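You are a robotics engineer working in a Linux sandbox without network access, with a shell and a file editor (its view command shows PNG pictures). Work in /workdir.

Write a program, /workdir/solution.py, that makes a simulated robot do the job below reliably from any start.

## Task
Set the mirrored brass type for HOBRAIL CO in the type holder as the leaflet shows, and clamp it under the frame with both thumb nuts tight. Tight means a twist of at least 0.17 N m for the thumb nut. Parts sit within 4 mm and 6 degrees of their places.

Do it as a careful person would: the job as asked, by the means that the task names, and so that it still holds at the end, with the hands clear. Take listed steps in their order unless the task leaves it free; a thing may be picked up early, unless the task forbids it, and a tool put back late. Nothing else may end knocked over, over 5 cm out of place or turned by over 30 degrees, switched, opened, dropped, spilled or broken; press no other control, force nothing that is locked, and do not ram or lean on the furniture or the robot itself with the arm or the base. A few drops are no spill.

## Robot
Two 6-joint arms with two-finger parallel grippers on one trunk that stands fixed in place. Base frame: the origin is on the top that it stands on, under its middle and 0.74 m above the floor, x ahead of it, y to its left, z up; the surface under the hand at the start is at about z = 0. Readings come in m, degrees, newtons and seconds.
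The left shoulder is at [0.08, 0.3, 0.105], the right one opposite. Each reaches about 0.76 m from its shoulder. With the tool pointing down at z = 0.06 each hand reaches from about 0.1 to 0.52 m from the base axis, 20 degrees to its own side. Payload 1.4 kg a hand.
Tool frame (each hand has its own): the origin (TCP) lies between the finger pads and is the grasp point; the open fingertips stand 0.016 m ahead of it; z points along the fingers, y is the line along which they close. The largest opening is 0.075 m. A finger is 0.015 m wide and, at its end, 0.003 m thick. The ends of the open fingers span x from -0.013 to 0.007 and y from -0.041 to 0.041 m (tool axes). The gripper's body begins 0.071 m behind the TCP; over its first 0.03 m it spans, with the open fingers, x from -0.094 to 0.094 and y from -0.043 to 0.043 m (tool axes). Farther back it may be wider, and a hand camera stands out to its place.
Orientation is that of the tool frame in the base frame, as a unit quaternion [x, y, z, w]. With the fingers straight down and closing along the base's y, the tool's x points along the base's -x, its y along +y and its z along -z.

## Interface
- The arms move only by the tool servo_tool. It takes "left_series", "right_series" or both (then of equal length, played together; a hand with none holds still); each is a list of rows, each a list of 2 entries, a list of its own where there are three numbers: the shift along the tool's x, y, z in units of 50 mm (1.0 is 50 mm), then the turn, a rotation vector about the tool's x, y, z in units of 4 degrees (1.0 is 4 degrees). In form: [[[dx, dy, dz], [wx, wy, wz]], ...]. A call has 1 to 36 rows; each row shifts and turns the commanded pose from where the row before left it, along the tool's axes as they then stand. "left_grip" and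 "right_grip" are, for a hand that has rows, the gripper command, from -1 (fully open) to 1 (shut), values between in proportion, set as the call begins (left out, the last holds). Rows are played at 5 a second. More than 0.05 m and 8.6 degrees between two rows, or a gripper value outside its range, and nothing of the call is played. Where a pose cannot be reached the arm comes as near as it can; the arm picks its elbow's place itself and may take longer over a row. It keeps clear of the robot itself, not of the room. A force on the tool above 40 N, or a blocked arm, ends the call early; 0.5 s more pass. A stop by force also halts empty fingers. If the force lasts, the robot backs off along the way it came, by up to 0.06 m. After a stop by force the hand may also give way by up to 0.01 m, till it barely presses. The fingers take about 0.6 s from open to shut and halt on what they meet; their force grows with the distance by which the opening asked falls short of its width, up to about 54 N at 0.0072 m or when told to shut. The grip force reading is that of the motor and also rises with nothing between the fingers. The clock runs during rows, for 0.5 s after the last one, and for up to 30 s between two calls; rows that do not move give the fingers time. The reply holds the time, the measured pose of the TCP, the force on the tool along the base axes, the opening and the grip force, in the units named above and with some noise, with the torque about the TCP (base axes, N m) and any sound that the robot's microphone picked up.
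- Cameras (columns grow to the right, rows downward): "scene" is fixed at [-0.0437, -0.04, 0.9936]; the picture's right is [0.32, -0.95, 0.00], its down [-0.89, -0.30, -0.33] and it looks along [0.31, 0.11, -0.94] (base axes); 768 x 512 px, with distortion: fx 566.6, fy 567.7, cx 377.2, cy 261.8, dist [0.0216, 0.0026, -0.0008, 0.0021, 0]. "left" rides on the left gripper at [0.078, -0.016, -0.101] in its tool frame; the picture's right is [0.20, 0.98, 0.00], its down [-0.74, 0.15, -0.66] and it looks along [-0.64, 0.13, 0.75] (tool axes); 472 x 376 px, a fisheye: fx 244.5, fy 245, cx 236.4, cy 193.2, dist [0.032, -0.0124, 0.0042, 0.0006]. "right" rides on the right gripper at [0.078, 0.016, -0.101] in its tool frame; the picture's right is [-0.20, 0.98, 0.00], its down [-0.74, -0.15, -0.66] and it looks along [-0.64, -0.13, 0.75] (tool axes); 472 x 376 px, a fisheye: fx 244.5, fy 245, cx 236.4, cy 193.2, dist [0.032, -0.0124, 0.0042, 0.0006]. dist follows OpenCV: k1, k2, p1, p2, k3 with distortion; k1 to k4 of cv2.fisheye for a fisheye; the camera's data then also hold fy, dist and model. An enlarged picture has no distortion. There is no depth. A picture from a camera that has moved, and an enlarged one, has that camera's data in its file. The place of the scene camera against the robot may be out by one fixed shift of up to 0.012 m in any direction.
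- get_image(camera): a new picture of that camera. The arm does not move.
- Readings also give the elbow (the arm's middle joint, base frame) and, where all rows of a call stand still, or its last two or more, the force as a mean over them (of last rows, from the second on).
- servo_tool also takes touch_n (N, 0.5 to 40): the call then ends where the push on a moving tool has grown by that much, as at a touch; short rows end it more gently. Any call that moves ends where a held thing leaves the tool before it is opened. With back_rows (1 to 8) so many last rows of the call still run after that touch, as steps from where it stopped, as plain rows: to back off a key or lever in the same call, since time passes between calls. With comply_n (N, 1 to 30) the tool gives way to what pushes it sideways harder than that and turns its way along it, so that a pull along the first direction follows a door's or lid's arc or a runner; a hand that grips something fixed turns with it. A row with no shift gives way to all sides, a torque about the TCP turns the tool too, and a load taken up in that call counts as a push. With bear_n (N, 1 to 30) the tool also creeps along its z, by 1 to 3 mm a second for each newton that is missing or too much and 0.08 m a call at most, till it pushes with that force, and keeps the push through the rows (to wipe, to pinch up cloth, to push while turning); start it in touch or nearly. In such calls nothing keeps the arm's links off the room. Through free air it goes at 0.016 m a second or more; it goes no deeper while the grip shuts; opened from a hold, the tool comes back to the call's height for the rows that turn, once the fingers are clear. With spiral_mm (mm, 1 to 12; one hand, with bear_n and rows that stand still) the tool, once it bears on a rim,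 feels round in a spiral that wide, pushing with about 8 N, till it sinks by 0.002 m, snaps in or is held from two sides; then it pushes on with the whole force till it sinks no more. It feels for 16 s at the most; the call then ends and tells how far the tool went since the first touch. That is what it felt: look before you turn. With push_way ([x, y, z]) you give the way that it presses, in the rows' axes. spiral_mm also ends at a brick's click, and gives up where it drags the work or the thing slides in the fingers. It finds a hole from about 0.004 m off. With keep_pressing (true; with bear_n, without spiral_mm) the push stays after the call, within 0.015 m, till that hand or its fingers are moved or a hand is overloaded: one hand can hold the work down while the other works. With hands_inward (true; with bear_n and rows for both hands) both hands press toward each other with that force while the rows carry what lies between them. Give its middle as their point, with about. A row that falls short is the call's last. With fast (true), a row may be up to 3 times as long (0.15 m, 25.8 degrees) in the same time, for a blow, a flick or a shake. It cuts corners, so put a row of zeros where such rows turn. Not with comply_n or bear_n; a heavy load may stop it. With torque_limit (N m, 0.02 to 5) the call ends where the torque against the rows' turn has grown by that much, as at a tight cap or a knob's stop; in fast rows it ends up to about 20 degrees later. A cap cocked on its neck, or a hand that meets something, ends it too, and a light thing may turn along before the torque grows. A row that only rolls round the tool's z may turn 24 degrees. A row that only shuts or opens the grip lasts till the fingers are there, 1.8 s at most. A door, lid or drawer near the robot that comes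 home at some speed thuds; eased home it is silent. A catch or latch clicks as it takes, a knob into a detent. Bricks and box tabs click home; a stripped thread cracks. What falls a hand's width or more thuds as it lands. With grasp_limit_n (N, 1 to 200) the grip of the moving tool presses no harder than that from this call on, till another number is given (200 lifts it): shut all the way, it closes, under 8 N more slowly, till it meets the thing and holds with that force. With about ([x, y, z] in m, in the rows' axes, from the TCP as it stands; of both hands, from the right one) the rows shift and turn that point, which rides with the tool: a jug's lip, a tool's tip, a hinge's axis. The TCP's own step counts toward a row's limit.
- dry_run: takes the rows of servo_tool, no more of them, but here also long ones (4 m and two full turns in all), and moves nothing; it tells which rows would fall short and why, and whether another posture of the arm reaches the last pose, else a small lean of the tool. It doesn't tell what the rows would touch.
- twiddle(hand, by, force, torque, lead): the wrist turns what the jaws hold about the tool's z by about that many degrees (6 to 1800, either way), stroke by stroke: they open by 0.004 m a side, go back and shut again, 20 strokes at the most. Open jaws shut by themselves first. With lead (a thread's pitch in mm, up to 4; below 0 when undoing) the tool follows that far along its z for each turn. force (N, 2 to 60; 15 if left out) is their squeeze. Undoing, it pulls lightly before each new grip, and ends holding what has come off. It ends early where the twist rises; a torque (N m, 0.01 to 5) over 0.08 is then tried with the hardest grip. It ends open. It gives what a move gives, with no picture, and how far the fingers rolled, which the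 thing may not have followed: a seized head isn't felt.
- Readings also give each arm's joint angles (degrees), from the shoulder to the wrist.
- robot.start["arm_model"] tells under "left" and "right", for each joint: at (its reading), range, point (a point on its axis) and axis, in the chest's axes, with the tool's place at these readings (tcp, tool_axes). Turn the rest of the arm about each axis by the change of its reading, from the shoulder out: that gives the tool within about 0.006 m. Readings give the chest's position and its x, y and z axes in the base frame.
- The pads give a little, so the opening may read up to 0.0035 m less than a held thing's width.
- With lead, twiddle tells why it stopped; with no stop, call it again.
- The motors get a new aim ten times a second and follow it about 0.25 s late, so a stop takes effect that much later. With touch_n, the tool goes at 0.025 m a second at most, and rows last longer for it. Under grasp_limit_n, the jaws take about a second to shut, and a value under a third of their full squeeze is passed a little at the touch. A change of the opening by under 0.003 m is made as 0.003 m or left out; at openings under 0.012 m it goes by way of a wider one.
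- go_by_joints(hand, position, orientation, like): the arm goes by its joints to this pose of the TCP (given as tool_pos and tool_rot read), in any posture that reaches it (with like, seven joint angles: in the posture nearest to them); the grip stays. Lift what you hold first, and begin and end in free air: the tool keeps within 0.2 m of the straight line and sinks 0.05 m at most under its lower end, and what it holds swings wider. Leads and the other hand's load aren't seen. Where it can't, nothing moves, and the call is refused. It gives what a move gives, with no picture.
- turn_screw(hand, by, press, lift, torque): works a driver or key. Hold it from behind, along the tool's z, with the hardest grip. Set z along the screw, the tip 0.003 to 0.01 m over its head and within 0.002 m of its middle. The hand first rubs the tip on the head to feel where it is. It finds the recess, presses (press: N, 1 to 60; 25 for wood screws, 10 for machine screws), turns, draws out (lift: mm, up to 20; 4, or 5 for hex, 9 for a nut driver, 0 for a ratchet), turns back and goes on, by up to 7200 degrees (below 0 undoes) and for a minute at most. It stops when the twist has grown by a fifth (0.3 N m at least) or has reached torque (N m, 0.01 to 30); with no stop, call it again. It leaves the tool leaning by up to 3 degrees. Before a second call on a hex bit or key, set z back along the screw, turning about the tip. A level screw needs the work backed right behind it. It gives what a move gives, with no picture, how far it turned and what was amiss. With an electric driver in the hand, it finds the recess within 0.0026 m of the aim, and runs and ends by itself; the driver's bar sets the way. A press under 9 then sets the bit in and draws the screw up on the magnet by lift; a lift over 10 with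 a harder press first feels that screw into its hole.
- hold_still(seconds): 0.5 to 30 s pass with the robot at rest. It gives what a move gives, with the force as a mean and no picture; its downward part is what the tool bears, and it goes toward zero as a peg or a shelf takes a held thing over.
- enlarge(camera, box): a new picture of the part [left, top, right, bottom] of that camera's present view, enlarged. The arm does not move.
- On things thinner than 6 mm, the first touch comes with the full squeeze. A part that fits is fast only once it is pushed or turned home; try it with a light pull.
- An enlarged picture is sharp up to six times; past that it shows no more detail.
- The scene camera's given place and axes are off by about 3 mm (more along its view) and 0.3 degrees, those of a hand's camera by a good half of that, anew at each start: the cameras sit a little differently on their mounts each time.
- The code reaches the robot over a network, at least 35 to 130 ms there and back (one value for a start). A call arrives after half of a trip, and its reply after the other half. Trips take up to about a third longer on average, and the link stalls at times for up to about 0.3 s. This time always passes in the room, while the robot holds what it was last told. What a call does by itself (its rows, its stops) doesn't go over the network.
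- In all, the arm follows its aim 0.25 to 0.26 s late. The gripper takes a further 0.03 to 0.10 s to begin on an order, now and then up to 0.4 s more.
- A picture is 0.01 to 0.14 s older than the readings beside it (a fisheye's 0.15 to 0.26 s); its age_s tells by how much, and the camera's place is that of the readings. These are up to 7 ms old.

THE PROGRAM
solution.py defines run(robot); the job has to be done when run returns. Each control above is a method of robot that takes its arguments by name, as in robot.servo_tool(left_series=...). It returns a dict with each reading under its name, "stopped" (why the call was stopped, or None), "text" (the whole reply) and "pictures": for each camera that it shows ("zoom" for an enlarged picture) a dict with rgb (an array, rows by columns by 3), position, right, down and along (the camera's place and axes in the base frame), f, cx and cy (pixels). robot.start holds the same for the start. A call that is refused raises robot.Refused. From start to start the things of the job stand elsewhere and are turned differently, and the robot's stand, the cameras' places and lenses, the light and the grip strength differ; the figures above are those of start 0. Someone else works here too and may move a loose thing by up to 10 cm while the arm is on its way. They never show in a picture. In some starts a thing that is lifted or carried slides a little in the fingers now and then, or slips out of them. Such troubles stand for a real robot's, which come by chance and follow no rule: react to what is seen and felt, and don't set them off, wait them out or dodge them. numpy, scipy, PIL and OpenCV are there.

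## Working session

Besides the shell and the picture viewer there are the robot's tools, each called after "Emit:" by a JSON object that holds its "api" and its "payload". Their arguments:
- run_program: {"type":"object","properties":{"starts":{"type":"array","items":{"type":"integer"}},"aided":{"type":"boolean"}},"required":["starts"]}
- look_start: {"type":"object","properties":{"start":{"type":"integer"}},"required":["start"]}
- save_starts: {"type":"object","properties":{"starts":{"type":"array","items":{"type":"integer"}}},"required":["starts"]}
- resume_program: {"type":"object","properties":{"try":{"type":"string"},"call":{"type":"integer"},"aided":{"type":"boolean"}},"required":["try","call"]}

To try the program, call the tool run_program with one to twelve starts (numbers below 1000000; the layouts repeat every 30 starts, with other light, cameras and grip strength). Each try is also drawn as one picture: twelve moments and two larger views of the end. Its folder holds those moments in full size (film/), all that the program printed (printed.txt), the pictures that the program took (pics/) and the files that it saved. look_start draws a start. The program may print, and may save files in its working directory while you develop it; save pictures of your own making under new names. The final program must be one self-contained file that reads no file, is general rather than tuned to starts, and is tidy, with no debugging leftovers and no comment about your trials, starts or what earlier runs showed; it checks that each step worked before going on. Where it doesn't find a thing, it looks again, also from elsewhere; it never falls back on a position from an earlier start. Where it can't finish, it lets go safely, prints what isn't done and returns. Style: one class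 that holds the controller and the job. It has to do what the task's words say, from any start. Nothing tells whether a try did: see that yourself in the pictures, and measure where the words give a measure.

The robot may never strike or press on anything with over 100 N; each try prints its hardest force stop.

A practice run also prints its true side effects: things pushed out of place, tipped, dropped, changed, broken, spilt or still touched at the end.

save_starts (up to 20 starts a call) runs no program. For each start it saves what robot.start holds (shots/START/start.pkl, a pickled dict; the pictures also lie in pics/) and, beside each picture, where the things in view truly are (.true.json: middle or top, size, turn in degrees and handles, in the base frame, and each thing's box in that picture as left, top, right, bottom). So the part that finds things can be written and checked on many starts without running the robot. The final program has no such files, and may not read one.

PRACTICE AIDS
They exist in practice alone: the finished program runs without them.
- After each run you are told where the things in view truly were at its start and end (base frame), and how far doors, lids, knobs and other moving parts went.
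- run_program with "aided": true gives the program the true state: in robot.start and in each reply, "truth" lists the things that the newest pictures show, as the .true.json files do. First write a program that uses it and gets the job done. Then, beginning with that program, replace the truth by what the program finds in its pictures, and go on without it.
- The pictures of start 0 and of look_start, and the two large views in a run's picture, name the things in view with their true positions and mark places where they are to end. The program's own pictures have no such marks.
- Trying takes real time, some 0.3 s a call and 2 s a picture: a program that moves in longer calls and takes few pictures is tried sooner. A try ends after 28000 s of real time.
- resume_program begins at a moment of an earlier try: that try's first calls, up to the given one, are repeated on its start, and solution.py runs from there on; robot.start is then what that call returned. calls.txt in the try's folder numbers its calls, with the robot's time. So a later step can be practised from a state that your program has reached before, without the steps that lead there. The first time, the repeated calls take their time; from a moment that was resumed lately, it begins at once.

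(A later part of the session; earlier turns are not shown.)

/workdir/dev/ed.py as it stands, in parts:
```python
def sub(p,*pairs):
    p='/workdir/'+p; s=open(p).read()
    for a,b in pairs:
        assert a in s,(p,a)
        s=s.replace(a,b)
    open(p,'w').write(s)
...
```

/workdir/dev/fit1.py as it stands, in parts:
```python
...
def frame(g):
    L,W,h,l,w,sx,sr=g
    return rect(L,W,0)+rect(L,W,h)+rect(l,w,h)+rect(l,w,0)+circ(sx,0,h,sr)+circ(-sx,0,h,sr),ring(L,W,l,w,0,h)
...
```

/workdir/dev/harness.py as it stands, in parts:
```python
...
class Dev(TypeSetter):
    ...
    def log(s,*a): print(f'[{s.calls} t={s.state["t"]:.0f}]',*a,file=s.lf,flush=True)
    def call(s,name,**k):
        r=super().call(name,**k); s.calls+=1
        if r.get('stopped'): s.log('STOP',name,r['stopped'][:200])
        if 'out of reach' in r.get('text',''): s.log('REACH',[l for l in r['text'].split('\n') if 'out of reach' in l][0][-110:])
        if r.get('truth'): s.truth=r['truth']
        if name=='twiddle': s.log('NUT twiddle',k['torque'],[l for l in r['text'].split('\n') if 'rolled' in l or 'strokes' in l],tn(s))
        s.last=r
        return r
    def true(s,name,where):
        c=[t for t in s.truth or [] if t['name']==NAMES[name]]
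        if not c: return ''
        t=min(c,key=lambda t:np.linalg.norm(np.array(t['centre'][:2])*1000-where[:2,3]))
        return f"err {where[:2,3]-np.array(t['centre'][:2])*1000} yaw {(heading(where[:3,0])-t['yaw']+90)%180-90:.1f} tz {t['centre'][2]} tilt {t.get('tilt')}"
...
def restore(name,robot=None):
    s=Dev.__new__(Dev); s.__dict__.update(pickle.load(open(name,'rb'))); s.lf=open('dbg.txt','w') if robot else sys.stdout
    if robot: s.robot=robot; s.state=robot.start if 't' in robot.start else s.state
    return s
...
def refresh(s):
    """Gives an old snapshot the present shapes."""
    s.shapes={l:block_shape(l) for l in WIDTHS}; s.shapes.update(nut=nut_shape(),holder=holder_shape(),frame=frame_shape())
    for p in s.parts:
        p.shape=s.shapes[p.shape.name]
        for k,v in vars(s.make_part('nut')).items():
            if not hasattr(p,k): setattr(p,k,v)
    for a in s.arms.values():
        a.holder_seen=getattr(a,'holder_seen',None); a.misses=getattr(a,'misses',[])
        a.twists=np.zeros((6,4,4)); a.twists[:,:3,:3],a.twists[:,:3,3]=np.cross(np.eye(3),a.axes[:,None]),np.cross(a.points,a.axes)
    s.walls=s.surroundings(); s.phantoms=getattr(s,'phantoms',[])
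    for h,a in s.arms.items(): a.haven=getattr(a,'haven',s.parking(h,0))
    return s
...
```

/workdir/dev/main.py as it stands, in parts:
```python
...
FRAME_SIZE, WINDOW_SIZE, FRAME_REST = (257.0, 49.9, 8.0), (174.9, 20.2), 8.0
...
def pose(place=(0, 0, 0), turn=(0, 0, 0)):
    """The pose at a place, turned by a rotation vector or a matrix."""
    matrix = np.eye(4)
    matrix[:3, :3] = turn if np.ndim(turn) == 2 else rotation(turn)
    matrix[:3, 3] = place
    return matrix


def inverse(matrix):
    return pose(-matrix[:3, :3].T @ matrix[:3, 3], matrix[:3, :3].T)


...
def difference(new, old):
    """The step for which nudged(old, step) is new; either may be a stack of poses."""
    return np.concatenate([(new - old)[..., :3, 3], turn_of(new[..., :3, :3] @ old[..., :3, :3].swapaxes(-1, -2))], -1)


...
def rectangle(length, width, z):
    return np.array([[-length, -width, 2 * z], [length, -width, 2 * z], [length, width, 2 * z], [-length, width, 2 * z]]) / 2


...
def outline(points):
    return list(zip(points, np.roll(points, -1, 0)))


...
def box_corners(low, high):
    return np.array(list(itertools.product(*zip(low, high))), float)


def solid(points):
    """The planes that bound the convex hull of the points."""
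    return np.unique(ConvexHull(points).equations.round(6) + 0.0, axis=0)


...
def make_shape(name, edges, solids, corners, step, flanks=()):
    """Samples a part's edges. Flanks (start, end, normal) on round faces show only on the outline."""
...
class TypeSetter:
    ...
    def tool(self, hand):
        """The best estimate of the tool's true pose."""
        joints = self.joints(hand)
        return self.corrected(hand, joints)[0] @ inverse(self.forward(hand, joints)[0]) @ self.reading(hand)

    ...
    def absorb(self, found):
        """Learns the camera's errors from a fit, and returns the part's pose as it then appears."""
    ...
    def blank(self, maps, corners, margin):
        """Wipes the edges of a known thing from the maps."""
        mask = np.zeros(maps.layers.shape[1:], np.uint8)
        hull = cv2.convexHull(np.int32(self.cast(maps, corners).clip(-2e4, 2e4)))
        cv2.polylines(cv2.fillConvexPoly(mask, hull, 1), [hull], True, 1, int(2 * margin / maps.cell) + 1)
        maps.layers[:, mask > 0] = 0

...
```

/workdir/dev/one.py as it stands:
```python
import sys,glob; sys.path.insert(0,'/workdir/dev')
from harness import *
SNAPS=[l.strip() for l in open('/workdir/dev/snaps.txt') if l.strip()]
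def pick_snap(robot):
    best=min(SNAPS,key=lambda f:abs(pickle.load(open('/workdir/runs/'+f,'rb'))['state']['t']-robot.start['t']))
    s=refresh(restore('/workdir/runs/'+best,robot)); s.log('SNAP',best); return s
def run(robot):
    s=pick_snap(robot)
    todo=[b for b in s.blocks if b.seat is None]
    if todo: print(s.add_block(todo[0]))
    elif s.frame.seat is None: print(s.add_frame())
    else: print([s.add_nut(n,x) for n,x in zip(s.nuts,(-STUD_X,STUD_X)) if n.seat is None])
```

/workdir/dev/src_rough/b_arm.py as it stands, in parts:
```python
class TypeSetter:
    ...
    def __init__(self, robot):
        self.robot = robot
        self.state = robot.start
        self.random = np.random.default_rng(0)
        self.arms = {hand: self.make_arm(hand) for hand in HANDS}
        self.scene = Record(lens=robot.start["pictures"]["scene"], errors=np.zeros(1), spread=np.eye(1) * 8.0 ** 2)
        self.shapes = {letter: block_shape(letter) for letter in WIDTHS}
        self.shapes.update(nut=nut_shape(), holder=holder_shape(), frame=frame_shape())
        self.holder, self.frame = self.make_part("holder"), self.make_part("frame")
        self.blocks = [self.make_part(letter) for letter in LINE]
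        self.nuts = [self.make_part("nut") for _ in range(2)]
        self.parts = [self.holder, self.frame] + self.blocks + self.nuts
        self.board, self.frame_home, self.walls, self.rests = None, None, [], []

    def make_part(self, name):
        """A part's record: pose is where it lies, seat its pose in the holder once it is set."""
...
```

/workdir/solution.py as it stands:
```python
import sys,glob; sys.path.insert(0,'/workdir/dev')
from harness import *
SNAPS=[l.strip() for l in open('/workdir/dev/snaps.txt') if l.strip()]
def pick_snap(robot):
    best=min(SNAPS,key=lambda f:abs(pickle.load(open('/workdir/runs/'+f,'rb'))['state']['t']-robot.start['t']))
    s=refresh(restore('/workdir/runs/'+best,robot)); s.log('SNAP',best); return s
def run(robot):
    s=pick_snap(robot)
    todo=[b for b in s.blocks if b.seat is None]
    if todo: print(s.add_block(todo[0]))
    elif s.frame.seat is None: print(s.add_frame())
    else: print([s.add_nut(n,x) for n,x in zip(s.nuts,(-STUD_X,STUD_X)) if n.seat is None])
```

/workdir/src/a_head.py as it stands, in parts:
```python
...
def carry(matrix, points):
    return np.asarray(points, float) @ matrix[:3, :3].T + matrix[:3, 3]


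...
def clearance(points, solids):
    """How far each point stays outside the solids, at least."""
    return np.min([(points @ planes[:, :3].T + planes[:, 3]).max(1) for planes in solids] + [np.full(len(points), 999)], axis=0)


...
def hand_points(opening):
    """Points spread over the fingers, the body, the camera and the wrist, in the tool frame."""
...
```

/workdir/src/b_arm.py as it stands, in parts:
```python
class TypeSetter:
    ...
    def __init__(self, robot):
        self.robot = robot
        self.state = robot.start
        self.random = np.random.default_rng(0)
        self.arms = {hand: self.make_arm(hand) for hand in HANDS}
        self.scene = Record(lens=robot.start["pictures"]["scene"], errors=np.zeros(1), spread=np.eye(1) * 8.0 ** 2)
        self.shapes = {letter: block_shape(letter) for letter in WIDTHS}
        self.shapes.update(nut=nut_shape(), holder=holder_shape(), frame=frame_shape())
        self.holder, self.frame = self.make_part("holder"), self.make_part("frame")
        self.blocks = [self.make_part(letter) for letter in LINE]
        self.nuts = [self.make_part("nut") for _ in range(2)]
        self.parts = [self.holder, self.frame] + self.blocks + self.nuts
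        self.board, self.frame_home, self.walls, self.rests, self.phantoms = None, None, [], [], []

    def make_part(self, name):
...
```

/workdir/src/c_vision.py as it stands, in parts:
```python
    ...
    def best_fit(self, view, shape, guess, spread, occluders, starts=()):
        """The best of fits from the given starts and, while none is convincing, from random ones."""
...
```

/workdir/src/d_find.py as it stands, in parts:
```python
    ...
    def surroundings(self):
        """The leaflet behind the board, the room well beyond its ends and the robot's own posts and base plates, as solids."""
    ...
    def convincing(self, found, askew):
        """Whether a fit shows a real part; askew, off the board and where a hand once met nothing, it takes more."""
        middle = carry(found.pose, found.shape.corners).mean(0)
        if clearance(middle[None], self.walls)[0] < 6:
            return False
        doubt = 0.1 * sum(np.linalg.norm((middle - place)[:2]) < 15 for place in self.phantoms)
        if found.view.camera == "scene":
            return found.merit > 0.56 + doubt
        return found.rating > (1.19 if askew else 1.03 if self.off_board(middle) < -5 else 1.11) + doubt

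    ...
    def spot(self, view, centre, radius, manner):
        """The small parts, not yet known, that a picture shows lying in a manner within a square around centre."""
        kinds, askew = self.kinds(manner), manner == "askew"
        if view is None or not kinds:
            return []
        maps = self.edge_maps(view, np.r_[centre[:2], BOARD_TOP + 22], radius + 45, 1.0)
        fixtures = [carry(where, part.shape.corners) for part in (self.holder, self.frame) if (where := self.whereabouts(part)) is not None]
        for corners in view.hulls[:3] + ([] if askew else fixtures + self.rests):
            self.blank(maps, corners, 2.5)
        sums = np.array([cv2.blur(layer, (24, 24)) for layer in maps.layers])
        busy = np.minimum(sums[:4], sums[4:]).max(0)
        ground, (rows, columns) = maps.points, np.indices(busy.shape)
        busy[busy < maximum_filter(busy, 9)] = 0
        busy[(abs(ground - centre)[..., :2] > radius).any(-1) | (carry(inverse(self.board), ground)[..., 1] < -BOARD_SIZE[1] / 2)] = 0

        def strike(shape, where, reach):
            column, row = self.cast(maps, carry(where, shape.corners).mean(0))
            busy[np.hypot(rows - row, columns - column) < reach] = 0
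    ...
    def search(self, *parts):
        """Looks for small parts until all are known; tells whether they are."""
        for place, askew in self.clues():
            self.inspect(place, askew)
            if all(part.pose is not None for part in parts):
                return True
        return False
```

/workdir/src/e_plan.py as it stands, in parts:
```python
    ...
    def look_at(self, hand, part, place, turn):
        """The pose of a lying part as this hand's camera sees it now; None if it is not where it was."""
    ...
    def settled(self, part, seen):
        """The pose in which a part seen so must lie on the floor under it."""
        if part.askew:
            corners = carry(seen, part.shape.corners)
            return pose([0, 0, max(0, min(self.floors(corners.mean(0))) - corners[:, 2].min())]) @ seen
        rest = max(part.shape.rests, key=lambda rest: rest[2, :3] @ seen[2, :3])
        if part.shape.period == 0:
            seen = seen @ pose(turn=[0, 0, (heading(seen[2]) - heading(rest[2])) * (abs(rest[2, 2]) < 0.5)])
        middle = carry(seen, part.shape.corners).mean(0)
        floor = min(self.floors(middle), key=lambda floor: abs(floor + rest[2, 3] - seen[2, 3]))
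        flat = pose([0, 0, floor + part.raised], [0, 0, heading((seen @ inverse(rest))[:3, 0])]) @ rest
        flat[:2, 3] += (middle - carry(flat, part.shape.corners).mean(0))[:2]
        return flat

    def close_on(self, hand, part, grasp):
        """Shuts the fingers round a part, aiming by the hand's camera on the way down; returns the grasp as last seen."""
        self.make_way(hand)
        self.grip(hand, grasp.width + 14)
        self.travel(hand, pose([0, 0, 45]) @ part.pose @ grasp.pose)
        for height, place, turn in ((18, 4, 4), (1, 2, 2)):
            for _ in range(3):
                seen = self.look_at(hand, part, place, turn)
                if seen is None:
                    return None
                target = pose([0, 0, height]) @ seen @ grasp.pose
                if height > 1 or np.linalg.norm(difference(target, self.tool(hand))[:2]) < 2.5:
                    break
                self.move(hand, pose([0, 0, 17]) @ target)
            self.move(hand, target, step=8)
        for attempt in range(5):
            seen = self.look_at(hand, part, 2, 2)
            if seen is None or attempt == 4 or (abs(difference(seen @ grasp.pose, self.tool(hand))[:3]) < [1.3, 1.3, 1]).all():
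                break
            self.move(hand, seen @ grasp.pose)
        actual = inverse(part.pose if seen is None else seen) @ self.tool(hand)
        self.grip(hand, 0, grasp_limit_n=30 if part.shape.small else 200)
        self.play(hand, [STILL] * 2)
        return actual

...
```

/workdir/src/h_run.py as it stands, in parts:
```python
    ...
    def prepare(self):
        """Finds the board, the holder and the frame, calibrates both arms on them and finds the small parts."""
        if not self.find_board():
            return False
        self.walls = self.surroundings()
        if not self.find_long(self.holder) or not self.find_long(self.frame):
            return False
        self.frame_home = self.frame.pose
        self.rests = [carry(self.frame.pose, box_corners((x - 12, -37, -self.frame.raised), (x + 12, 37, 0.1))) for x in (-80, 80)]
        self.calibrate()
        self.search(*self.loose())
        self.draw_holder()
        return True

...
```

View /tmp/a.jpg

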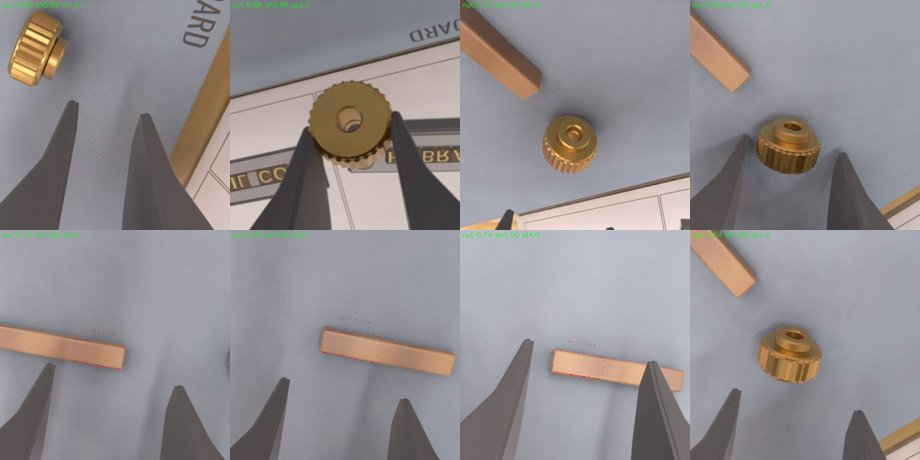

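```bash
cd /workdir && grep -n "def hand_hulls" -B1 -A22 src/a_head.py; python3 - <<'E'
import sys; sys.path.insert(0,'dev')
from harness import *
s=refresh(restore('runs/063_start76/snap612.pkl'))
for n in (283,284,285,286,320,323,324,325,326):
    d=pickle.load(open(f'runs/064_start76/v{n}.pkl','rb')); st=d['state']; s.state=st; T=s.tool('left')
    p=carry(T,hand_points(40)); low=p[p[:,2].argmin()]
    print(n,st['t'],T[:3,3].round(),T[:3,2].round(2),T[:3,0].round(2),'F',st['left_force'],st['left_wrist_torque'],'low',low.round(),'body low',p[np.linalg.norm(p-T[:3,3],axis=1)>50][:,2].min().round(),'wall',clearance(p,s.walls).min().round(), 'nut',d['fit']['pose'][:3,3].round(),d['fit']['pose'][:3,2].round(2), [ (np.array(t['centre'])*1000,t['yaw']) for t in d['truth'] if 'nut' in t['name'] and t['tilt']>50])
E
grep -n "STOP.*force" runs/064_start76/dbg.txt | cut -c1-60
```

```text
340-
341:def hand_hulls(opening):
342-    """The corners of the two fingers, the gripper's body and the wrist, in the tool frame."""
343-    fingers = [(FINGER + [0, opening / 2, 0]) * [1, side, 1] for side in (-1, 1)]
344-    return fingers + [box_corners((-70, -45, -100), (42, 45, -66)), box_corners((-32, -32, -220), (32, 32, -100))]
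345-
346-
347-@functools.cache
348-def hand_points(opening):
349-    """Points spread over the fingers, the body, the camera and the wrist, in the tool frame."""
350-    left, right, _, wrist = hand_hulls(opening)
351-    points = [list(itertools.product(np.linspace(-94, 94, 18), np.linspace(-43, 43, 9), [-71])),
352-              list(itertools.product([-94, 98], np.linspace(-43, 43, 9), [-101])), box_corners((64, -30, -125), (98, 30, -93)), wrist]
353-    for hull in (left, right):
354-        edges = {tuple(sorted(edge)) for face in ConvexHull(hull).simplices for edge in outline(face)}
355-        points += [np.linspace(hull[a], hull[b], int(np.linalg.norm(hull[a] - hull[b]) / 11) + 2) for a, b in edges]
356-    return np.unique(np.vstack(points), axis=0)
357-
358-
283 1443.2 [391.  18.  80.] [ 0.39 -0.47 -0.8 ] [-0.5   0.61 -0.61] F [0.0, 0.6, 1.5] [0.0, 0.0, 0.01] low [376.  -0.  64.] body low 80.0 wall 82.0 nut [402.   5.  27.] [-0.65  0.76  0.  ] [(array([387.,   8.,  24.]), 38.0)]
284 1445.0 [390.  19.  54.] [ 0.39 -0.47 -0.79] [-0.51  0.61 -0.61] F [0.2, -0.1, -0.3] [-0.01, 0.0, -0.01] low [376.   0.  37.] body low 52.0 wall 73.0 nut [395.  12.  14.] [ 0. -0.  1.] [(array([387.,   8.,  24.]), 38.0)]
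285 1447.4 [408.   3.  34.] [ 0.03  0.1  -0.99] [-0.61  0.79  0.06] F [0.9, -0.2, -0.1] [-0.02, -0.04, 0.02] low [393. -13.  16.] body low 52.0 wall 20.0 nut [397.  11.  13.] [-0.  0.  1.] [(array([387.,   8.,  24.]), 38.0)]
286 1448.7 [423. -13.  40.] [ 0.09  0.05 -0.99] [-0.61  0.79 -0.02] F [-0.5, 1.6, -1.5] [-0.18, -0.15, -0.02] low [403. -22.  22.] body low 60.0 wall 16.0 nut [396.   9.   9.] [-0. -0.  1.] [(array([387.,   8.,  24.]), 38.0)]
320 2476.6 [301. 402.  78.] [-0.29  0.53 -0.8 ] [-0.39  0.7   0.6 ] F [0.8, 0.0, 0.1] [-0.03, -0.01, 0.05] low [277. 397.  62.] body low 76.0 wall 105.0 nut [286. 422.  23.] [ 0.51 -0.86 -0.01] [(array([290., 405.,  24.]), -149.0)]
323 2481.7 [289. 405.  47.] [ 0.01  0.73 -0.68] [-0.65  0.52  0.55] F [-3.7, -1.4, 8.7] [-0.97, -0.14, -0.35] low [274. 404.  23.] body low 24.0 wall 105.0 nut [289. 423.  21.] [ 0.52 -0.86  0.  ] [(array([290., 405.,  24.]), -149.0)]
324 2484.3 [291. 406.  44.] [ 0.    0.73 -0.68] [-0.63  0.53  0.57] F [-9.5, -6.4, 27.1] [-3.2, -0.38, -1.05] low [316. 286.  20.] body low 20.0 wall 109.0 nut [288. 424.  21.] [ 0.52 -0.85 -0.01] [(array([290., 405.,  24.]), -149.0)]
325 2485.5 [287. 406.  51.] [-0.02  0.74 -0.68] [-0.59  0.54  0.6 ] F [0.3, -0.5, 0.7] [0.04, 0.01, 0.01] low [310. 286.  24.] body low 24.0 wall 111.0 nut [289. 422.  22.] [ 0.52 -0.85  0.  ] [(array([290., 405.,  24.]), -149.0)]
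326 2486.9 [288. 406.  48.] [-0.02  0.73 -0.68] [-0.6   0.54  0.59] F [-6.9, -4.8, 28.5] [-3.23, -0.32, -0.91] low [311. 285.  21.] body low 21.0 wall 110.0 nut [288. 423.  21.] [ 0.52 -0.85 -0.  ] [(array([290., 405.,  24.]), -149.0)]
84:[860 t=1447] STOP servo_tool stopped in row 7 (left hand)
160:[1073 t=1908] STOP servo_tool stopped in row 1 (left han
186:[1141 t=2018] STOP servo_tool stopped in row 1 (left han
207:[1198 t=2119] STOP servo_tool stopped in row 3 (left han
211:[1204 t=2124] STOP servo_tool stopped in row 1 (left han
269:[1362 t=2486] STOP servo_tool stopped in row 3 (left han
272:[1366 t=2488] STOP servo_tool stopped in row 3 (left han
275:[1370 t=2491] STOP servo_tool stopped in row 1 (left han
506:[2065 t=4043] STOP servo_tool stopped in row 3 (left han
510:[2071 t=4047] STOP servo_tool stopped in row 2 (left han
531:[2130 t=4150] STOP servo_tool stopped in row 3 (left han
535:[2136 t=4154] STOP servo_tool stopped in row 3 (left han
```

```bash
cd /workdir && sed -n '/^\[1362 /,$p' runs/064_start76/dbg.txt | grep -v "inspect\|spot .* scene\| locate \| fit " | sed 's/  */ /g; s/array//g' | cut -c1-150 | head -90
```

```text
[1362 t=2486] STOP servo_tool stopped in row 3 (left hand): the force on the tool passed its limit at 46 N (the readings are from after the stop); the
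[1366 t=2488] STOP servo_tool stopped in row 3 (left hand): the force on the tool passed its limit at 46 N (the readings are from after the stop); the
[1370 t=2491] STOP servo_tool stopped in row 1 (left hand): the force on the tool passed its limit at 40 N (the readings are from after the stop); the
[1371 t=2492] GIVEUP left nut w 16.9
[1373 t=2496] SEARCH ['nut']
[1460 t=2684] REACH as far as the arm can: row 18 (row 18: the arm would meet the robot's body; short by 0.005 m and 1.0 degrees)
[1461 t=2684] REACH ed as far as the arm can: row 1 (row 1: the arm would meet the robot's body; short by 0.005 m and 6.0 degrees)
[1462 t=2685] REACH ed as far as the arm can: row 1 (row 1: the arm would meet the robot's body; short by 0.006 m and 7.0 degrees)
[1506 t=2779] spot 797 left [('nut', [361, 6], 0, 1.2)] askew
[1506 t=2779] SEARCHED True 172s [('nut', (361, 6, 0)), ('nut', (425, 186, 1))]
[1506 t=2779] PLAN nut [361. 6. 24.] ('left', 1, ([ 0. , 0.79, -0.61]), (([238., -58., 12.]), ([0., 0., 1.]))) 10.7s
[1509 t=2800] GIVEUP left nut w 36.9
[1511 t=2803] SEARCH ['nut']
[1602 t=2994] REACH as far as the arm can: row 18 (row 18: the arm would meet the robot's body; short by 0.009 m and 3.0 degrees)
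[1603 t=2995] REACH ed as far as the arm can: row 2 (row 2: the arm would meet the robot's body; short by 0.009 m and 5.0 degrees)
[1604 t=2996] REACH ed as far as the arm can: row 1 (row 1: the arm would meet the robot's body; short by 0.004 m and 6.0 degrees)
[1663 t=3115] spot 950 left [('nut', [481, 267], -1, 1.21)] askew
[1663 t=3115] SEARCHED True 192s [('nut', (481, 267, -1)), ('nut', (425, 186, 1))]
[1663 t=3115] PLAN nut [481. 267. 18.] None 33.8s
[1680 t=3165] load True w 22.7 F 25.9 in tool [-0.93 -0. 23.91] [ 0.05 0.05 -0. ]
[1680 t=3165] GIVEUP left nut w 22.7
[1682 t=3170] load True w 22.7 F 26.0 in tool [-1.6 0.12 23.38] [ 0.08 -0.22 0. ]
[1687 t=3176] spot 951 left [('nut', [295, 407], 1, 1.3)] upright
[1687 t=3176] PLAN nut [481. 267. 18.] None 33.4s
[1687 t=3176] RAKE drawn out False
[1687 t=3176] RAKE nut [481. 267. 18.]
[1687 t=3176] RAKE done False
[1687 t=3176] SEARCH ['nut']
[1818 t=3489] spot 1089 left [('nut', [476, 92], -1, 1.24)] askew
[1818 t=3489] SEARCHED True 179s [('nut', (476, 92, -1)), ('nut', (295, 407, 1))]
[1818 t=3489] PLAN nut [476. 92. 24.] None 34.3s
[1821 t=3525] GIVEUP left nut w 37.1
[1823 t=3529] RAKE drawn out True
[1823 t=3529] SEARCH ['nut']
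[1913 t=3730] REACH as far as the arm can: row 17 (row 17: the arm would meet the robot's body; short by 0.004 m and 1.0 degrees)
[1914 t=3730] REACH ed as far as the arm can: row 1 (row 1: the arm would meet the robot's body; short by 0.005 m and 6.0 degrees)
[1915 t=3731] REACH ed as far as the arm can: row 1 (row 1: the arm would meet the robot's body; short by 0.006 m and 8.0 degrees)
[1959 t=3823] spot 1225 left [('nut', [321, 184], 0, 1.26)] askew
[1959 t=3823] SEARCHED True 176s [('nut', (321, 184, 0)), ('nut', (295, 407, 1))]
[1959 t=3823] PLAN nut [321. 184. 26.] ('left', 1, ([1., 0., 0.]), (([312., 250., 24.]), ([-1., 0., 0.]))) 34.1s
[1962 t=3860] GIVEUP left nut w 37.1
[1964 t=3863] SEARCH ['nut']
[2010 t=3932] spot 1278 left [('nut', [358, 164], 0, 1.29)] askew
[2010 t=3932] SEARCHED True 46s [('nut', (358, 164, 0)), ('nut', (295, 407, 1))]
[2010 t=3932] PLAN nut [358. 164. 24.] ('left', 1, ([ 0. , 0.79, -0.61]), (([238., -58., 12.]), ([0., 0., 1.]))) 11.1s
[2013 t=3952] GIVEUP left nut w 37.1
[2015 t=3955] SEARCH ['nut']
[2055 t=4015] spot 1327 left [('nut', [323, 165], 0, 1.23)] askew
[2055 t=4015] SEARCHED True 44s [('nut', (323, 165, 0)), ('nut', (295, 407, 1))]
[2055 t=4015] PLAN nut [323. 165. 24.] ('left', 1, ([ 0.69, 0.4 , -0.61]), (([ 313., -237., 12.]), ([0., 0., 1.]))) 11.0s
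[2065 t=4043] STOP servo_tool stopped in row 3 (left hand): the force on the tool passed its limit at 53 N (the readings are from after the stop); the
[2071 t=4047] STOP servo_tool stopped in row 2 (left hand): the force on the tool passed its limit at 44 N (the readings are from after the stop); the
[2074 t=4050] GIVEUP left nut w 0.0
[2076 t=4054] SEARCH ['nut']
[2122 t=4123] spot 1380 left [('nut', [358, 164], 0, 1.29)] askew
[2122 t=4123] SEARCHED True 49s [('nut', (358, 164, 0)), ('nut', (295, 407, 1))]
[2122 t=4123] PLAN nut [358. 164. 24.] ('left', 1, ([ 0.69, 0.4 , -0.61]), (([ 313., -237., 12.]), ([0., 0., 1.]))) 11.8s
[2130 t=4150] STOP servo_tool stopped in row 3 (left hand): the force on the tool passed its limit at 40 N (the readings are from after the stop); the
[2136 t=4154] STOP servo_tool stopped in row 3 (left hand): the force on the tool passed its limit at 44 N (the readings are from after the stop); the
[2139 t=4158] GIVEUP left nut w 0.0
[2141 t=4161] SEARCH ['nut']
[2225 t=4344] REACH as far as the arm can: row 18 (row 18: the arm would meet the robot's body; short by 0.007 m and 2.0 degrees)
[2226 t=4345] REACH ed as far as the arm can: row 1 (row 1: the arm would meet the robot's body; short by 0.003 m and 5.0 degrees)
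[2227 t=4346] REACH ed as far as the arm can: row 1 (row 1: the arm would meet the robot's body; short by 0.004 m and 7.0 degrees)
[2258 t=4406] spot 1502 right [('nut', [326, 22], 0, 1.21)] askew
[2258 t=4406] SEARCHED True 158s [('nut', (326, 22, 0)), ('nut', (295, 407, 1))]
[2258 t=4406] PLAN nut [326. 22. 24.] ('right', 1, ([ 0.79, -0. , -0.61]), (([238., -58., 12.]), ([0., 0., 1.]))) 11.1s
[2261 t=4425] GIVEUP right nut w 37.8
[2263 t=4428] SEARCH ['nut']
[2312 t=4517] spot 1555 left [('nut', [362, 22], 0, 1.24)] askew
[2312 t=4517] SEARCHED True 52s [('nut', (362, 22, 0)), ('nut', (295, 407, 1))]
[2312 t=4517] PLAN nut [362. 22. 23.] ('right', 1, ([ 0.79, -0. , -0.61]), (([238., -58., 12.]), ([0., 0., 1.]))) 12.1s
[2317 t=4549] GIVEUP right nut w 39.8
[2319 t=4552] SEARCH ['nut']
[2367 t=4642] REACH as far as the arm can: row 13 (row 13: the arm would meet the robot's body; short by 0.004 m and 1.0 degrees)
[2411 t=4758] REACH as far as the arm can: row 18 (row 18: the arm would meet the robot's body; short by 0.011 m and 3.0 degrees)
[2412 t=4759] REACH ed as far as the arm can: row 2 (row 2: the arm would meet the robot's body; short by 0.008 m and 5.0 degrees)
[2413 t=4760] REACH ed as far as the arm can: row 1 (row 1: the arm would meet the robot's body; short by 0.005 m and 6.0 degrees)
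[2474 t=4884] REACH as far as the arm can: row 19 (row 19: the arm would meet the robot's body; short by 0.004 m and 1.0 degrees)
[2475 t=4885] REACH ed as far as the arm can: row 2 (row 2: the arm would meet the robot's body; short by 0.011 m and 3.0 degrees)
[2476 t=4886] REACH ed as far as the arm can: row 1 (row 1: the arm would meet the robot's body; short by 0.004 m and 5.0 degrees)
[2510 t=4944] SEARCHED False 233s [('nut', None), ('nut', (295, 407, 1))]
[2510 t=4944] NUT False []
[2510 t=4944] SEARCH ['nut']
[2594 t=5140] REACH as far as the arm can: row 18 (row 18: the arm would meet the robot's body; short by 0.005 m and 1.0 degrees)
[2595 t=5140] REACH ed as far as the arm can: row 1 (row 1: the arm would meet the robot's body; short by 0.004 m and 5.0 degrees)
[2596 t=5141] REACH ed as far as the arm can: row 1 (row 1: the arm would meet the robot's body; short by 0.005 m and 7.0 degrees)
[2657 t=5270] REACH as far as the arm can: row 20 (row 20: the arm would meet the robot's body; short by 0.006 m and 2.0 degrees)
[2658 t=5271] REACH ed as far as the arm can: row 2 (row 2: the arm would meet the robot's body; short by 0.012 m and 5.0 degrees)
[2659 t=5272] REACH ed as far as the arm can: row 1 (row 1: the arm would meet the robot's body; short by 0.004 m and 5.0 degrees)
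```

```bash
cd /workdir && grep -n "^def make_shape" -A22 src/a_head.py; grep -n "^def resting" -A8 src/a_head.py; grep -n "^def board_shape" -A10 src/a_head.py; sed -n '/    def fit(/,/^    def edge_maps/p' src/c_vision.py | head -130; python3 - <<'E'
import json,glob,os,numpy as np
R=[]
for n in sorted(int(os.path.basename(p)) for p in glob.glob('shots/*')):
    T=json.load(open(f'shots/{n}/pics/000_scene.true.json')); T=T if isinstance(T,list) else T.get('things',T)
    d={t['name']:t for t in T}
    if 'type leaflet' in d and 'clamp frame' in d and n<50:
        b=np.array(d['type board']['centre']); print(n,((np.array(d['type leaflet']['centre'])-b)*1000).round(),d['type leaflet']['size'],((np.array(d['clamp frame']['centre'])-b)*1000).round(),d['clamp frame']['yaw'],d['type board']['yaw'])
E
```

```text
189:def make_shape(name, edges, solids, corners, step, flanks=()):
190-    """Samples a part's edges. Flanks (start, end, normal) on round faces show only on the outline."""
191-    points, runs, normals = [], [], []
192-    for start, end, normal in [(*edge, np.zeros(3)) for edge in edges] + list(flanks):
193-        start, end = np.array(start, float), np.array(end, float)
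194-        count = max(1, round(np.linalg.norm(end - start) / step))
195-        points += [start + (end - start) * (i + 0.5) / count for i in range(count)]
196-        runs += [(end - start) / count] * count
197-        normals += [normal] * count
198-    return Record(name=name, points=np.array(points), runs=np.array(runs), normals=np.array(normals),
199-                  solids=solids, corners=corners, glyph=None, rests=[np.eye(4)], period=180, brass=False, faint=0.05,
200-                  small=np.ptp(corners[:, 0]) < 50)
201-
202-
203-def round_flanks(x, radius, bottom, top):
204-    return [((x + radius * c, radius * s, bottom), (x + radius * c, radius * s, top), np.array([c, s, 0]))
205-            for c, s in zip(np.cos(np.arange(24) * np.pi / 12), np.sin(np.arange(24) * np.pi / 12))]
206-
207-
208-def resting(corners, turn):
209-    """The pose in which a part so turned lies on z = 0, with its middle over the origin."""
210-    turned = corners @ rotation(turn).T
211-    middle = (turned.min(0) + turned.max(0)) / 2
208:def resting(corners, turn):
209-    """The pose in which a part so turned lies on z = 0, with its middle over the origin."""
210-    turned = corners @ rotation(turn).T
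211-    middle = (turned.min(0) + turned.max(0)) / 2
212-    return pose([-middle[0], -middle[1], -turned[:, 2].min()], turn)
213-
214-
215-def tumbles(shape):
216-    """Poses of a part, with its middle at the origin, for all the ways in which it may lean."""
327:def board_shape():
328-    top = rectangle(*BOARD_SIZE, 0)
329-    shape = make_shape("board", outline(top), [], top, 12)
330-    shape.plane = 0
331-    return shape
332-
333-
334-def pad_shape(opening):
335-    """The outline of both pads near their tips, in the tool frame."""
336-    edges = [edge for y in (-opening / 2, opening / 2) for edge in
337-             (((-3.5, y, 16), (5.5, y, 16)), ((-4.5, y, 15.4), (-12.5, y, 6)))]
    def fit(self, view, shape, guess, spread, occluders, start=None):
        """Fits a shape's pose to the picture's edges, given a guess with a covariance; None if it is out of sight."""
        where = guess if start is None else start
        prior, eye = np.linalg.inv(spread), view.pose[:3, 3]

        def showing():
            points = carry(where, shape.points)
            shown = self.facing(shape, carry(inverse(where), eye))
            total = shown.sum()
            shown &= self.project(view, points)[1]
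            shown[shown] = ~hidden(points[shown], eye, occluders)
            return shown, shown.sum() / total

        shown, share = showing()
        if shown.sum() < 16:
            return None
        jacobian = self.edge_profiles(view, shape, where, shown, 1)[2]
        scale = np.sqrt((jacobian[:, :3] ** 2).sum(1).mean())
        search = spread if start is None else np.linalg.inv(prior + jacobian.T @ jacobian / len(jacobian) * 4 / scale ** 2)
        blur = min(14, np.sqrt(np.einsum("ij,jk,ik", jacobian, search, jacobian) / len(jacobian)) / 1.5)
        while blur > 1:
            reach = int(blur * 5) + 3
            _, strengths, jacobian = self.edge_profiles(view, shape, where, shown, reach)
            reward = (0.7 * np.minimum(gaussian_filter1d(strengths, blur) * blur * 2.5, 1)
                      + 0.3 * gaussian_filter1d(maximum_filter1d(strengths, int(blur) + 1), blur / 2))
            reward[:, [0, -1]] = reward.mean()
            step, moved = np.zeros(6), difference(where, guess)
            for _ in range(5):
                trials = step + self.random.standard_normal((700, 6)) @ np.linalg.cholesky(search).T
                trials[0] = step
                cells = np.clip(np.rint(trials @ jacobian.T).astype(int) + reach, 0, 2 * reach)
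                merit = 400 * reward[np.arange(len(reward)), cells].mean(1) - (((trials + moved) @ prior) * (trials + moved)).sum(1)
                best = trials[np.argsort(-merit)[:30]]
                step, search = best[:8].mean(0), 0.7 * np.cov(best.T) + 0.3 * search
            where = nudged(where, step)
            search = np.linalg.inv(prior + jacobian.T @ jacobian / len(jacobian) * 9 / blur ** 2)
            blur /= 2.4
        shown, share = showing()
        if shown.sum() < 16:
            return None
        for width in np.array([2, 1.6, 1.3, 1.1, 1, 1, 1]) * max(0.8, scale / 4):
            offsets, strengths, jacobian = self.edge_profiles(view, shape, where, shown, int(3 * width) + 1)
            weights = strengths * np.exp(-0.5 * (offsets / width) ** 2)
            total = weights.sum(1)
            trust = total / (total + 0.15)
            gain = min(1, 60 / len(total)) / max(0.8, scale / 4) ** 2
            information = prior + gain * (jacobian.T * trust) @ jacobian
            pull = gain * (jacobian.T * trust) @ ((weights * offsets).sum(1) / (total + 1e-9))
            where = nudged(where, np.linalg.solve(information, pull - prior @ difference(where, guess)))
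        moved = difference(where, guess)
        return Record(shape=shape, pose=where, guess=guess, spread=np.linalg.inv(information), prior=spread, share=share,
                      score=np.minimum(weights.max(1) * 1.2, 1).mean(), strain=np.sqrt(moved @ prior @ moved), shown=shown, view=view)

    def best_fit(self, view, shape, guess, spread, occluders, starts=()):
        """The best of fits from the given starts and, while none is convincing, from random ones."""
        best, root = None, np.linalg.cholesky(spread)
        for attempt, start in enumerate([*starts, None] + [nudged(guess, root @ self.random.normal(0, 1.2, 6)) for _ in range(7)]):
            if best is not None and best.score > 0.9 - 0.02 * attempt and attempt >= len(starts):
                break
            found = self.fit(view, shape, guess, spread, occluders, start)
            if found and (best is None or found.score - 0.003 * found.strain ** 2 > best.score - 0.003 * best.strain ** 2):
                best = found
        return best

    def view_spread(self, view, where, place, turn, askew=False):
        """How far a lying part may seem to be from its guess: by its own freedom and by the camera's errors."""
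        move = lever(where[:3, 3] - view.pivot)
        camera = view.basis @ view.device.spread @ view.basis.T + view.jitter
        return move @ camera @ move.T + np.diag([place, place, 0.4, 0.15, 0.15, turn] + askew * np.array([1, 1, 4, 6, 6, 2])) ** 2

    def absorb(self, found):
        """Learns the camera's errors from a fit, and returns the part's pose as it then appears."""
        view, device = found.view, found.view.device
        gain = -device.spread @ (lever(found.guess[:3, 3] - view.pivot) @ view.basis).T @ np.linalg.inv(found.prior)
        device.errors = device.errors + gain @ difference(found.pose, found.guess)
        device.spread = device.spread - gain @ (found.prior - found.spread) @ gain.T
        relative = inverse(view.pose) @ found.pose
        self.register(view)
        return view.pose @ relative

    def glyph_match(self, view, shape, where, occluders):
        """How well the block's top shows its letter, from -1 to 1."""
        points = carry(where, shape.glyph.points)
        pixels, shown = self.project(view, points)
        shown &= ~hidden(points, view.pose[:3, 3], occluders)
        if shown.mean() < 0.5:
            return 0.0
        return np.nan_to_num(np.corrcoef(self.sample(view, pixels[None, shown])[0].mean(1), shape.glyph.ink[shown])[0, 1])

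    # ---- Search on a plane ----

    def edge_maps(self, view, centre, radius, cell):
2 [276.  12. 123.] [0.42, 0.193, 0.265] [35. -1. 14.] -91.0 -91.0
3 [273.  -7. 123.] [0.42, 0.193, 0.265] [35.  0. 14.] -90.0 -90.0
6 [279. 102. 123.] [0.42, 0.193, 0.265] [35.  0. 14.] -90.0 -90.0
8 [270.   0. 123.] [0.42, 0.193, 0.265] [35.  0. 14.] -90.0 -90.0
16 [278. -16. 123.] [0.42, 0.193, 0.265] [35.  0. 14.] -90.0 -90.0
32 [276.  12. 123.] [0.42, 0.193, 0.265] [35. -1. 14.] -91.0 -91.0
33 [273.  -7. 123.] [0.42, 0.193, 0.265] [35.  0. 14.] -90.0 -90.0
36 [279. 102. 123.] [0.42, 0.193, 0.265] [35.  0. 14.] -90.0 -90.0
38 [270.   0. 123.] [0.42, 0.193, 0.265] [35.  0. 14.] -90.0 -90.0
42 [270.   0. 123.] [0.42, 0.193, 0.265] [35.  0. 14.] -90.0 -90.0
46 [278. -16. 123.] [0.42, 0.193, 0.265] [35.  0. 14.] -90.0 -90.0
```

```bash
cd /workdir && cat > dev/t_rest.py <<'E'
import sys; sys.path.insert(0,'/workdir/dev')
from harness import *
s=refresh(restore('runs/063_start76/snap612.pkl'))
def load(path):
    d=pickle.load(open(path,'rb')); v=Record(**d['view']); v.image=np.log(cv2.imdecode(d['png'],1).astype(np.float32)+25); v.device=s.arms[v.camera] if v.camera!='scene' else s.scene
    return v,d
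def bar(w,l):
    top,bot=rectangle(w,l,8),rectangle(w,l,0)
    edges=outline(top)+outline(bot)+list(zip(top,bot))
    return make_shape('rest',edges,[solid(np.vstack([top,bot])*[.98,.995,1])],np.vstack([top,bot]),2)
for n in (288,295,304):
    v,d=load(f'runs/064_start76/v{n}.pkl'); R=[]
    for w in (8,9,10,11,12):
        for l in (56,58,60,62,64,66,70):
            g=s.frame_home@pose([80,0,-8]); f=s.best_fit(v,bar(w,l),g,np.diag([5,5,1,.3,.3,2.])**2,v.blockers)
            if f: R.append((round(f.score,2),w,l,(inverse(s.frame_home)@f.pose)[:3,3].round(1)))
    R.sort(key=lambda r:-r[0]); print(n,R[:3])
E
python3 dev/t_rest.py; sed -n '/    def blank(/,/^    def sweep/p' src/c_vision.py
```

```text
288 [(np.float64(0.84), 9, 56, array([83.6,  2.5, -6.5])), (np.float64(0.84), 9, 58, array([83.6,  3.5, -6.5])), (np.float64(0.84), 9, 60, array([83.6,  4.5, -6.5]))]
295 [(np.float64(0.74), 10, 60, array([83.6,  4. , -8.1])), (np.float64(0.72), 10, 58, array([83.7,  5. , -7.9])), (np.float64(0.72), 10, 64, array([83.6,  2. , -8. ]))]
304 [(np.float64(0.86), 10, 60, array([80.1,  5.1, -9.3])), (np.float64(0.85), 9, 56, array([80.4,  2.7, -7.2])), (np.float64(0.85), 9, 58, array([80.4,  3.7, -7.2]))]
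    def blank(self, maps, corners, margin):
        """Wipes the edges of a known thing from the maps."""
        mask = np.zeros(maps.layers.shape[1:], np.uint8)
        hull = cv2.convexHull(np.int32(self.cast(maps, corners).clip(-2e4, 2e4)))
        cv2.polylines(cv2.fillConvexPoly(mask, hull, 1), [hull], True, 1, int(2 * margin / maps.cell) + 1)
        maps.layers[:, mask > 0] = 0

    def sweep(self, maps, shape, guess, yaws, radius, peaks=1):
```

```bash
cd /workdir && python3 - <<'E'
import sys; sys.path.insert(0,'dev')
from ed import *
sub('src/h_run.py',('''        self.rests = [carry(self.frame.pose, box_corners((x - 12, -37, -self.frame.raised), (x + 12, 37, 0.1))) for x in (-80, 80)]
''','''        self.rests = [carry(self.frame.pose, box_corners((x - 5, -30, -FRAME_REST), (x + 5, 30, 0))) for x in (-82, 82)]
        self.walls += [solid(rest) for rest in self.rests]
'''))
sub('src/d_find.py',('''        for corners in view.hulls[:3] + ([] if askew else fixtures + self.rests):
            self.blank(maps, corners, 2.5)
''','''        for corners in view.hulls[:3] + ([] if askew else fixtures):
            self.blank(maps, corners, 2.5)
        for corners in self.rests:
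            self.blank(maps, corners, 3.5 if askew else 9)
'''),
('''        """Whether a fit shows a real part; askew, off the board and where a hand once met nothing, it takes more."""''',
'''        """Whether a fit shows a real part. It takes more askew, off the board or where a hand met nothing; less after a vain search."""'''),
('''        doubt = 0.1 * sum(np.linalg.norm((middle - place)[:2]) < 15 for place in self.phantoms)
''','''        doubt = 0.1 * sum(np.linalg.norm((middle - place)[:2]) < 15 for place in self.phantoms) - 0.06 * min(2, self.vain_searches)
'''),
('''            if all(part.pose is not None for part in parts):
                return True
        return False''','''            if all(part.pose is not None for part in parts):
                return True
        self.vain_searches += 1
        return False'''))
sub('src/b_arm.py',('''        self.board, self.frame_home, self.walls, self.rests, self.phantoms = None, None, [], [], []
''','''        self.board, self.frame_home, self.walls, self.rests = None, None, [], []
        self.phantoms, self.vain_searches = [], 0
'''))
sub('src/e_plan.py',('''            return None
        seen = self.absorb(found)
        part.pose = self.settled(part, seen)
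''','''            return None
        if part.askew and (self.settled(part, found.pose) - found.pose)[2, 3] > 9:
            self.phantoms.append(carry(part.pose, part.shape.corners).mean(0))
            return None
        seen = self.absorb(found)
        part.pose = self.settled(part, seen)
'''),
('''        rest = max(part.shape.rests, key=lambda rest: rest[2, :3] @ seen[2, :3])
        if part.shape.period == 0:
''','''        spins = [pose(turn=[0, 0, yaw]) for yaw in range(0, 360, 360 if part.shape.period else 30)]
        rest = max((rest @ spin for rest in part.shape.rests for spin in spins), key=lambda rest: rest[2, :3] @ seen[2, :3])
        if part.shape.period == 0:
'''),
('''        for attempt in range(5):
            seen = self.look_at(hand, part, 2, 2)
            if seen is None or attempt''','''        for attempt in range(5):
            if self.state["stopped"]:
                return None
            seen = self.look_at(hand, part, 2, 2)
            if seen is None or attempt'''))
sub('dev/harness.py',("s.walls=s.surroundings(); s.phantoms=getattr(s,'phantoms',[])","s.rests=[carry(s.frame_home,box_corners((x-5,-30,-8),(x+5,30,0))) for x in (-82,82)]; s.walls=s.surroundings()+[solid(r) for r in s.rests]; s.phantoms=getattr(s,'phantoms',[]); s.vain_searches=getattr(s,'vain_searches',0)"))
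E
dev/build.sh; grep -n "period" src/*.py | cut -c1-190; python3 - <<'E'
import sys; sys.path.insert(0,'/workdir/dev')
from harness import *
s=refresh(restore('/workdir/runs/063_start76/snap612.pkl')); n=s.nuts[0]; n.askew=False
rng=np.random.default_rng(1)
for rest in n.shape.rests:
  for spin in (0,40,100,200,310):
    seen=pose([300,200,12],[0,0,33])@pose(turn=rng.normal(0,1,3))@rest@pose(turn=[0,0,spin])
    f=s.settled(n,seen); print(rest[2,:3].round(),spin,difference(f,seen).round(1),f[2,:3].round(2))
E
```

```text
src/a_head.py:199:                  solids=solids, corners=corners, glyph=None, rests=[np.eye(4)], period=180, brass=False, faint=0.05,
src/a_head.py:219:        count = max(1, round(shape.period / 18 * np.sin(np.radians(tilt))))
src/a_head.py:220:        turns = [rotation([tilt, 0, 0]) @ rotation([0, 0, shape.period * i / count]) for i in range(count)]
src/a_head.py:237:    shape.period = 180 if letter in "HOI_" else 360
src/a_head.py:267:    shape.width, shape.plane, shape.period, shape.brass = 2 * NUT_RADIUS, NUT_HEIGHT, 0, True
src/d_find.py:217:            yaws = np.arange(0, (shape.period or 1) if upright else 360, 12 if askew else 7.5)
src/d_find.py:303:                "flat": lambda shape: shape.rests[:len(shape.rests) - 2 * (shape.period == 180)]}[manner]
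src/e_plan.py:62:        twins = [part.pose @ pose(turn=[0, 0, yaw]) for yaw in range(0, 360, part.shape.period or 30)]
src/e_plan.py:122:        spins = [pose(turn=[0, 0, yaw]) for yaw in range(0, 360, 360 if part.shape.period else 30)]
src/e_plan.py:124:        if part.shape.period == 0:
[0. 0. 1.] 0 [ 0.1  0.   0.   0.2 -0.9  0. ] [0. 0. 1.]
[0. 0. 1.] 40 [ 0.   0.3  0.   1.6 -0.  -0. ] [0. 0. 1.]
[0. 0. 1.] 100 [ 0.   0.1  0.   0.8 -0.2  0. ] [0. 0. 1.]
[0. 0. 1.] 200 [ 0.  -0.   0.  -0.2 -0.2 -0. ] [0. 0. 1.]
[0. 0. 1.] 310 [-0.1  0.1  0.   0.5  0.5  0. ] [0. 0. 1.]
[-1.  0.  0.] 0 [-0.  -0.  -0.  -0.5 -0.4  0. ] [-1.  0.  0.]
[-1.  0.  0.] 40 [-0.  -0.   0.  -7.9 -4.8 -0. ] [-0.87  0.5   0.  ]
[-1.  0.  0.] 100 [-0.  -0.  -0.2 -7.3 -6.5  0.1] [-0.  1.  0.]
[-1.  0.  0.] 200 [-0.  -0.   0.3  9.7  8.5  0.2] [ 0.87 -0.5   0.  ]
[-1.  0.  0.] 310 [-0.  -0.  -0.  -7.9 -5.4  0. ] [-0.5  -0.87  0.  ]
[-0.  0. -1.] 0 [-0.   0.4  0.  -2.4 -0.2 -0. ] [-0.  0. -1.]
[-0.  0. -1.] 40 [-0.3  0.2  0.  -1.4 -1.7  0. ] [-0.  0. -1.]
[-0.  0. -1.] 100 [ 0.3  0.1  0.  -0.5  1.7 -0. ] [-0.  0. -1.]
[-0.  0. -1.] 200 [ 0.2  0.1  0.  -0.8  1.  -0. ] [-0.  0. -1.]
[-0.  0. -1.] 310 [ 0.1  0.1  0.  -0.5  0.8  0. ] [-0.  0. -1.]
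```

```bash
cd /workdir && ls runs/064_start76/spot07*; python3 -c "
import sys; sys.path.insert(0,'dev')
from harness import *
d=pickle.load(open('runs/064_start76/spot070.pkl','rb')); print(d['state']['t'],d['calls'])"; sed -n '657,660p' runs/064_start76/calls.txt; echo "064_start76/spot070.pkl" > dev/snaps.txt; python3 - <<'E'
import re
p='/workdir/dev/one.py'; t=open(p).read()
t=t.replace("def run(robot):\n    s=pick_snap(robot)\n","class Cut(BaseException): pass\ndef run(robot):\n    try: go(robot)\n    except Cut: print('CUT')\ndef go(robot):\n    s=pick_snap(robot); t0=time.time(); call=s.call\n    def limited(*a,**k):\n        if time.time()-t0>600: raise Cut()\n        return call(*a,**k)\n    Dev.call=lambda self,*a,**k: limited(*a,**k)\n")
open(p,'w').write(t)
E
cp dev/one.py solution.py
```

```text
runs/064_start76/spot070.pkl
runs/064_start76/spot071.pkl
runs/064_start76/spot072.pkl
runs/064_start76/spot073.pkl
runs/064_start76/spot074.pkl
1010.1 659
657 1009.3 s servo_tool
658 1010.1 s servo_tool
659 1010.1 s enlarge
660 1025.6 s servo_tool
```

Emit:
{"api": "resume_program", "payload": {"try": "064_start76", "call": 659, "aided": true}}

```text
start 76: the program ran to its end; ended at 1718 s after 358 calls; force stops 0; side effects: none; picture: runs/065_start76/film.png
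truly, at the start (base frame, m): type holder middle [0.141, -0.052, 0.03], turned 87.0 degrees; letter h block middle [0.147, -0.212, 0.024], turned -111.0 degrees; letter o block middle [0.169, 0.356, 0.024], turned 59.0 degrees; letter b block middle [0.382, -0.17, 0.024], turned 2.0 degrees; letter r block middle [0.29, 0.314, 0.024], turned -76.0 degrees; letter a block middle [0.188, 0.31, 0.024], turned -121.0 degrees; letter i block middle [0.432, -0.074, 0.024], turned -63.0 degrees; letter l block middle [0.331, -0.065, 0.024], turned 117.0 degrees; spacer block middle [0.24, 0.335, 0.024], turned -90.0 degrees; letter c block middle [0.274, -0.261, 0.024], turned 75.0 degrees; letter o block middle [0.398, 0.128, 0.024], turned 174.0 degrees; clamp frame middle [0.33, 0.09, 0.024], turned -90.0 degrees; thumb nut middle [0.418, 0.179, 0.02], turned -112.0 degrees; thumb nut middle [0.417, 0.052, 0.02], turned -55.0 degrees; type board middle [0.295, 0.09, 0.01], turned -90.0 degrees; type leaflet middle [0.573, 0.074, 0.133], turned -90.0 degrees
truly, at the end (base frame, m): type holder middle [0.142, -0.052, 0.03], turned 88.0 degrees; letter h block middle [0.139, -0.129, 0.036], turned 88.0 degrees; letter o block middle [0.145, 0.023, 0.036], turned -92.0 degrees; letter b block middle [0.14, -0.092, 0.036], turned -92.0 degrees; letter r block middle [0.141, -0.076, 0.036], turned -92.0 degrees; letter a block middle [0.142, -0.057, 0.036], turned -92.0 degrees; letter i block middle [0.143, -0.04, 0.036], turned 88.0 degrees; letter l block middle [0.143, -0.027, 0.036], turned -92.0 degrees; spacer block middle [0.144, -0.013, 0.036], turned 88.0 degrees; letter c block middle [0.145, 0.003, 0.036], turned -92.0 degrees; letter o block middle [0.14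, -0.11, 0.036], turned 88.0 degrees; clamp frame middle [0.142, -0.052, 0.038], turned -92.0 degrees; thumb nut middle [0.137, -0.166, 0.049], turned -12.0 degrees; thumb nut middle [0.147, 0.063, 0.049], turned 18.0 degrees; blue t-shirt middle [0.232, -0.519, 0.032], its own corners (two of the hem, then the upper outer ends) [[0.311, -0.515, 0.001], [0.239, -0.523, 0.001], [0.183, -0.421, 0.001], [0.287, -0.596, 0.001]], the middle of its top edge [0.148, -0.497, 0.005], 20% lying open; type board middle [0.295, 0.09, 0.01], turned -90.0 degrees
[True, True]
```

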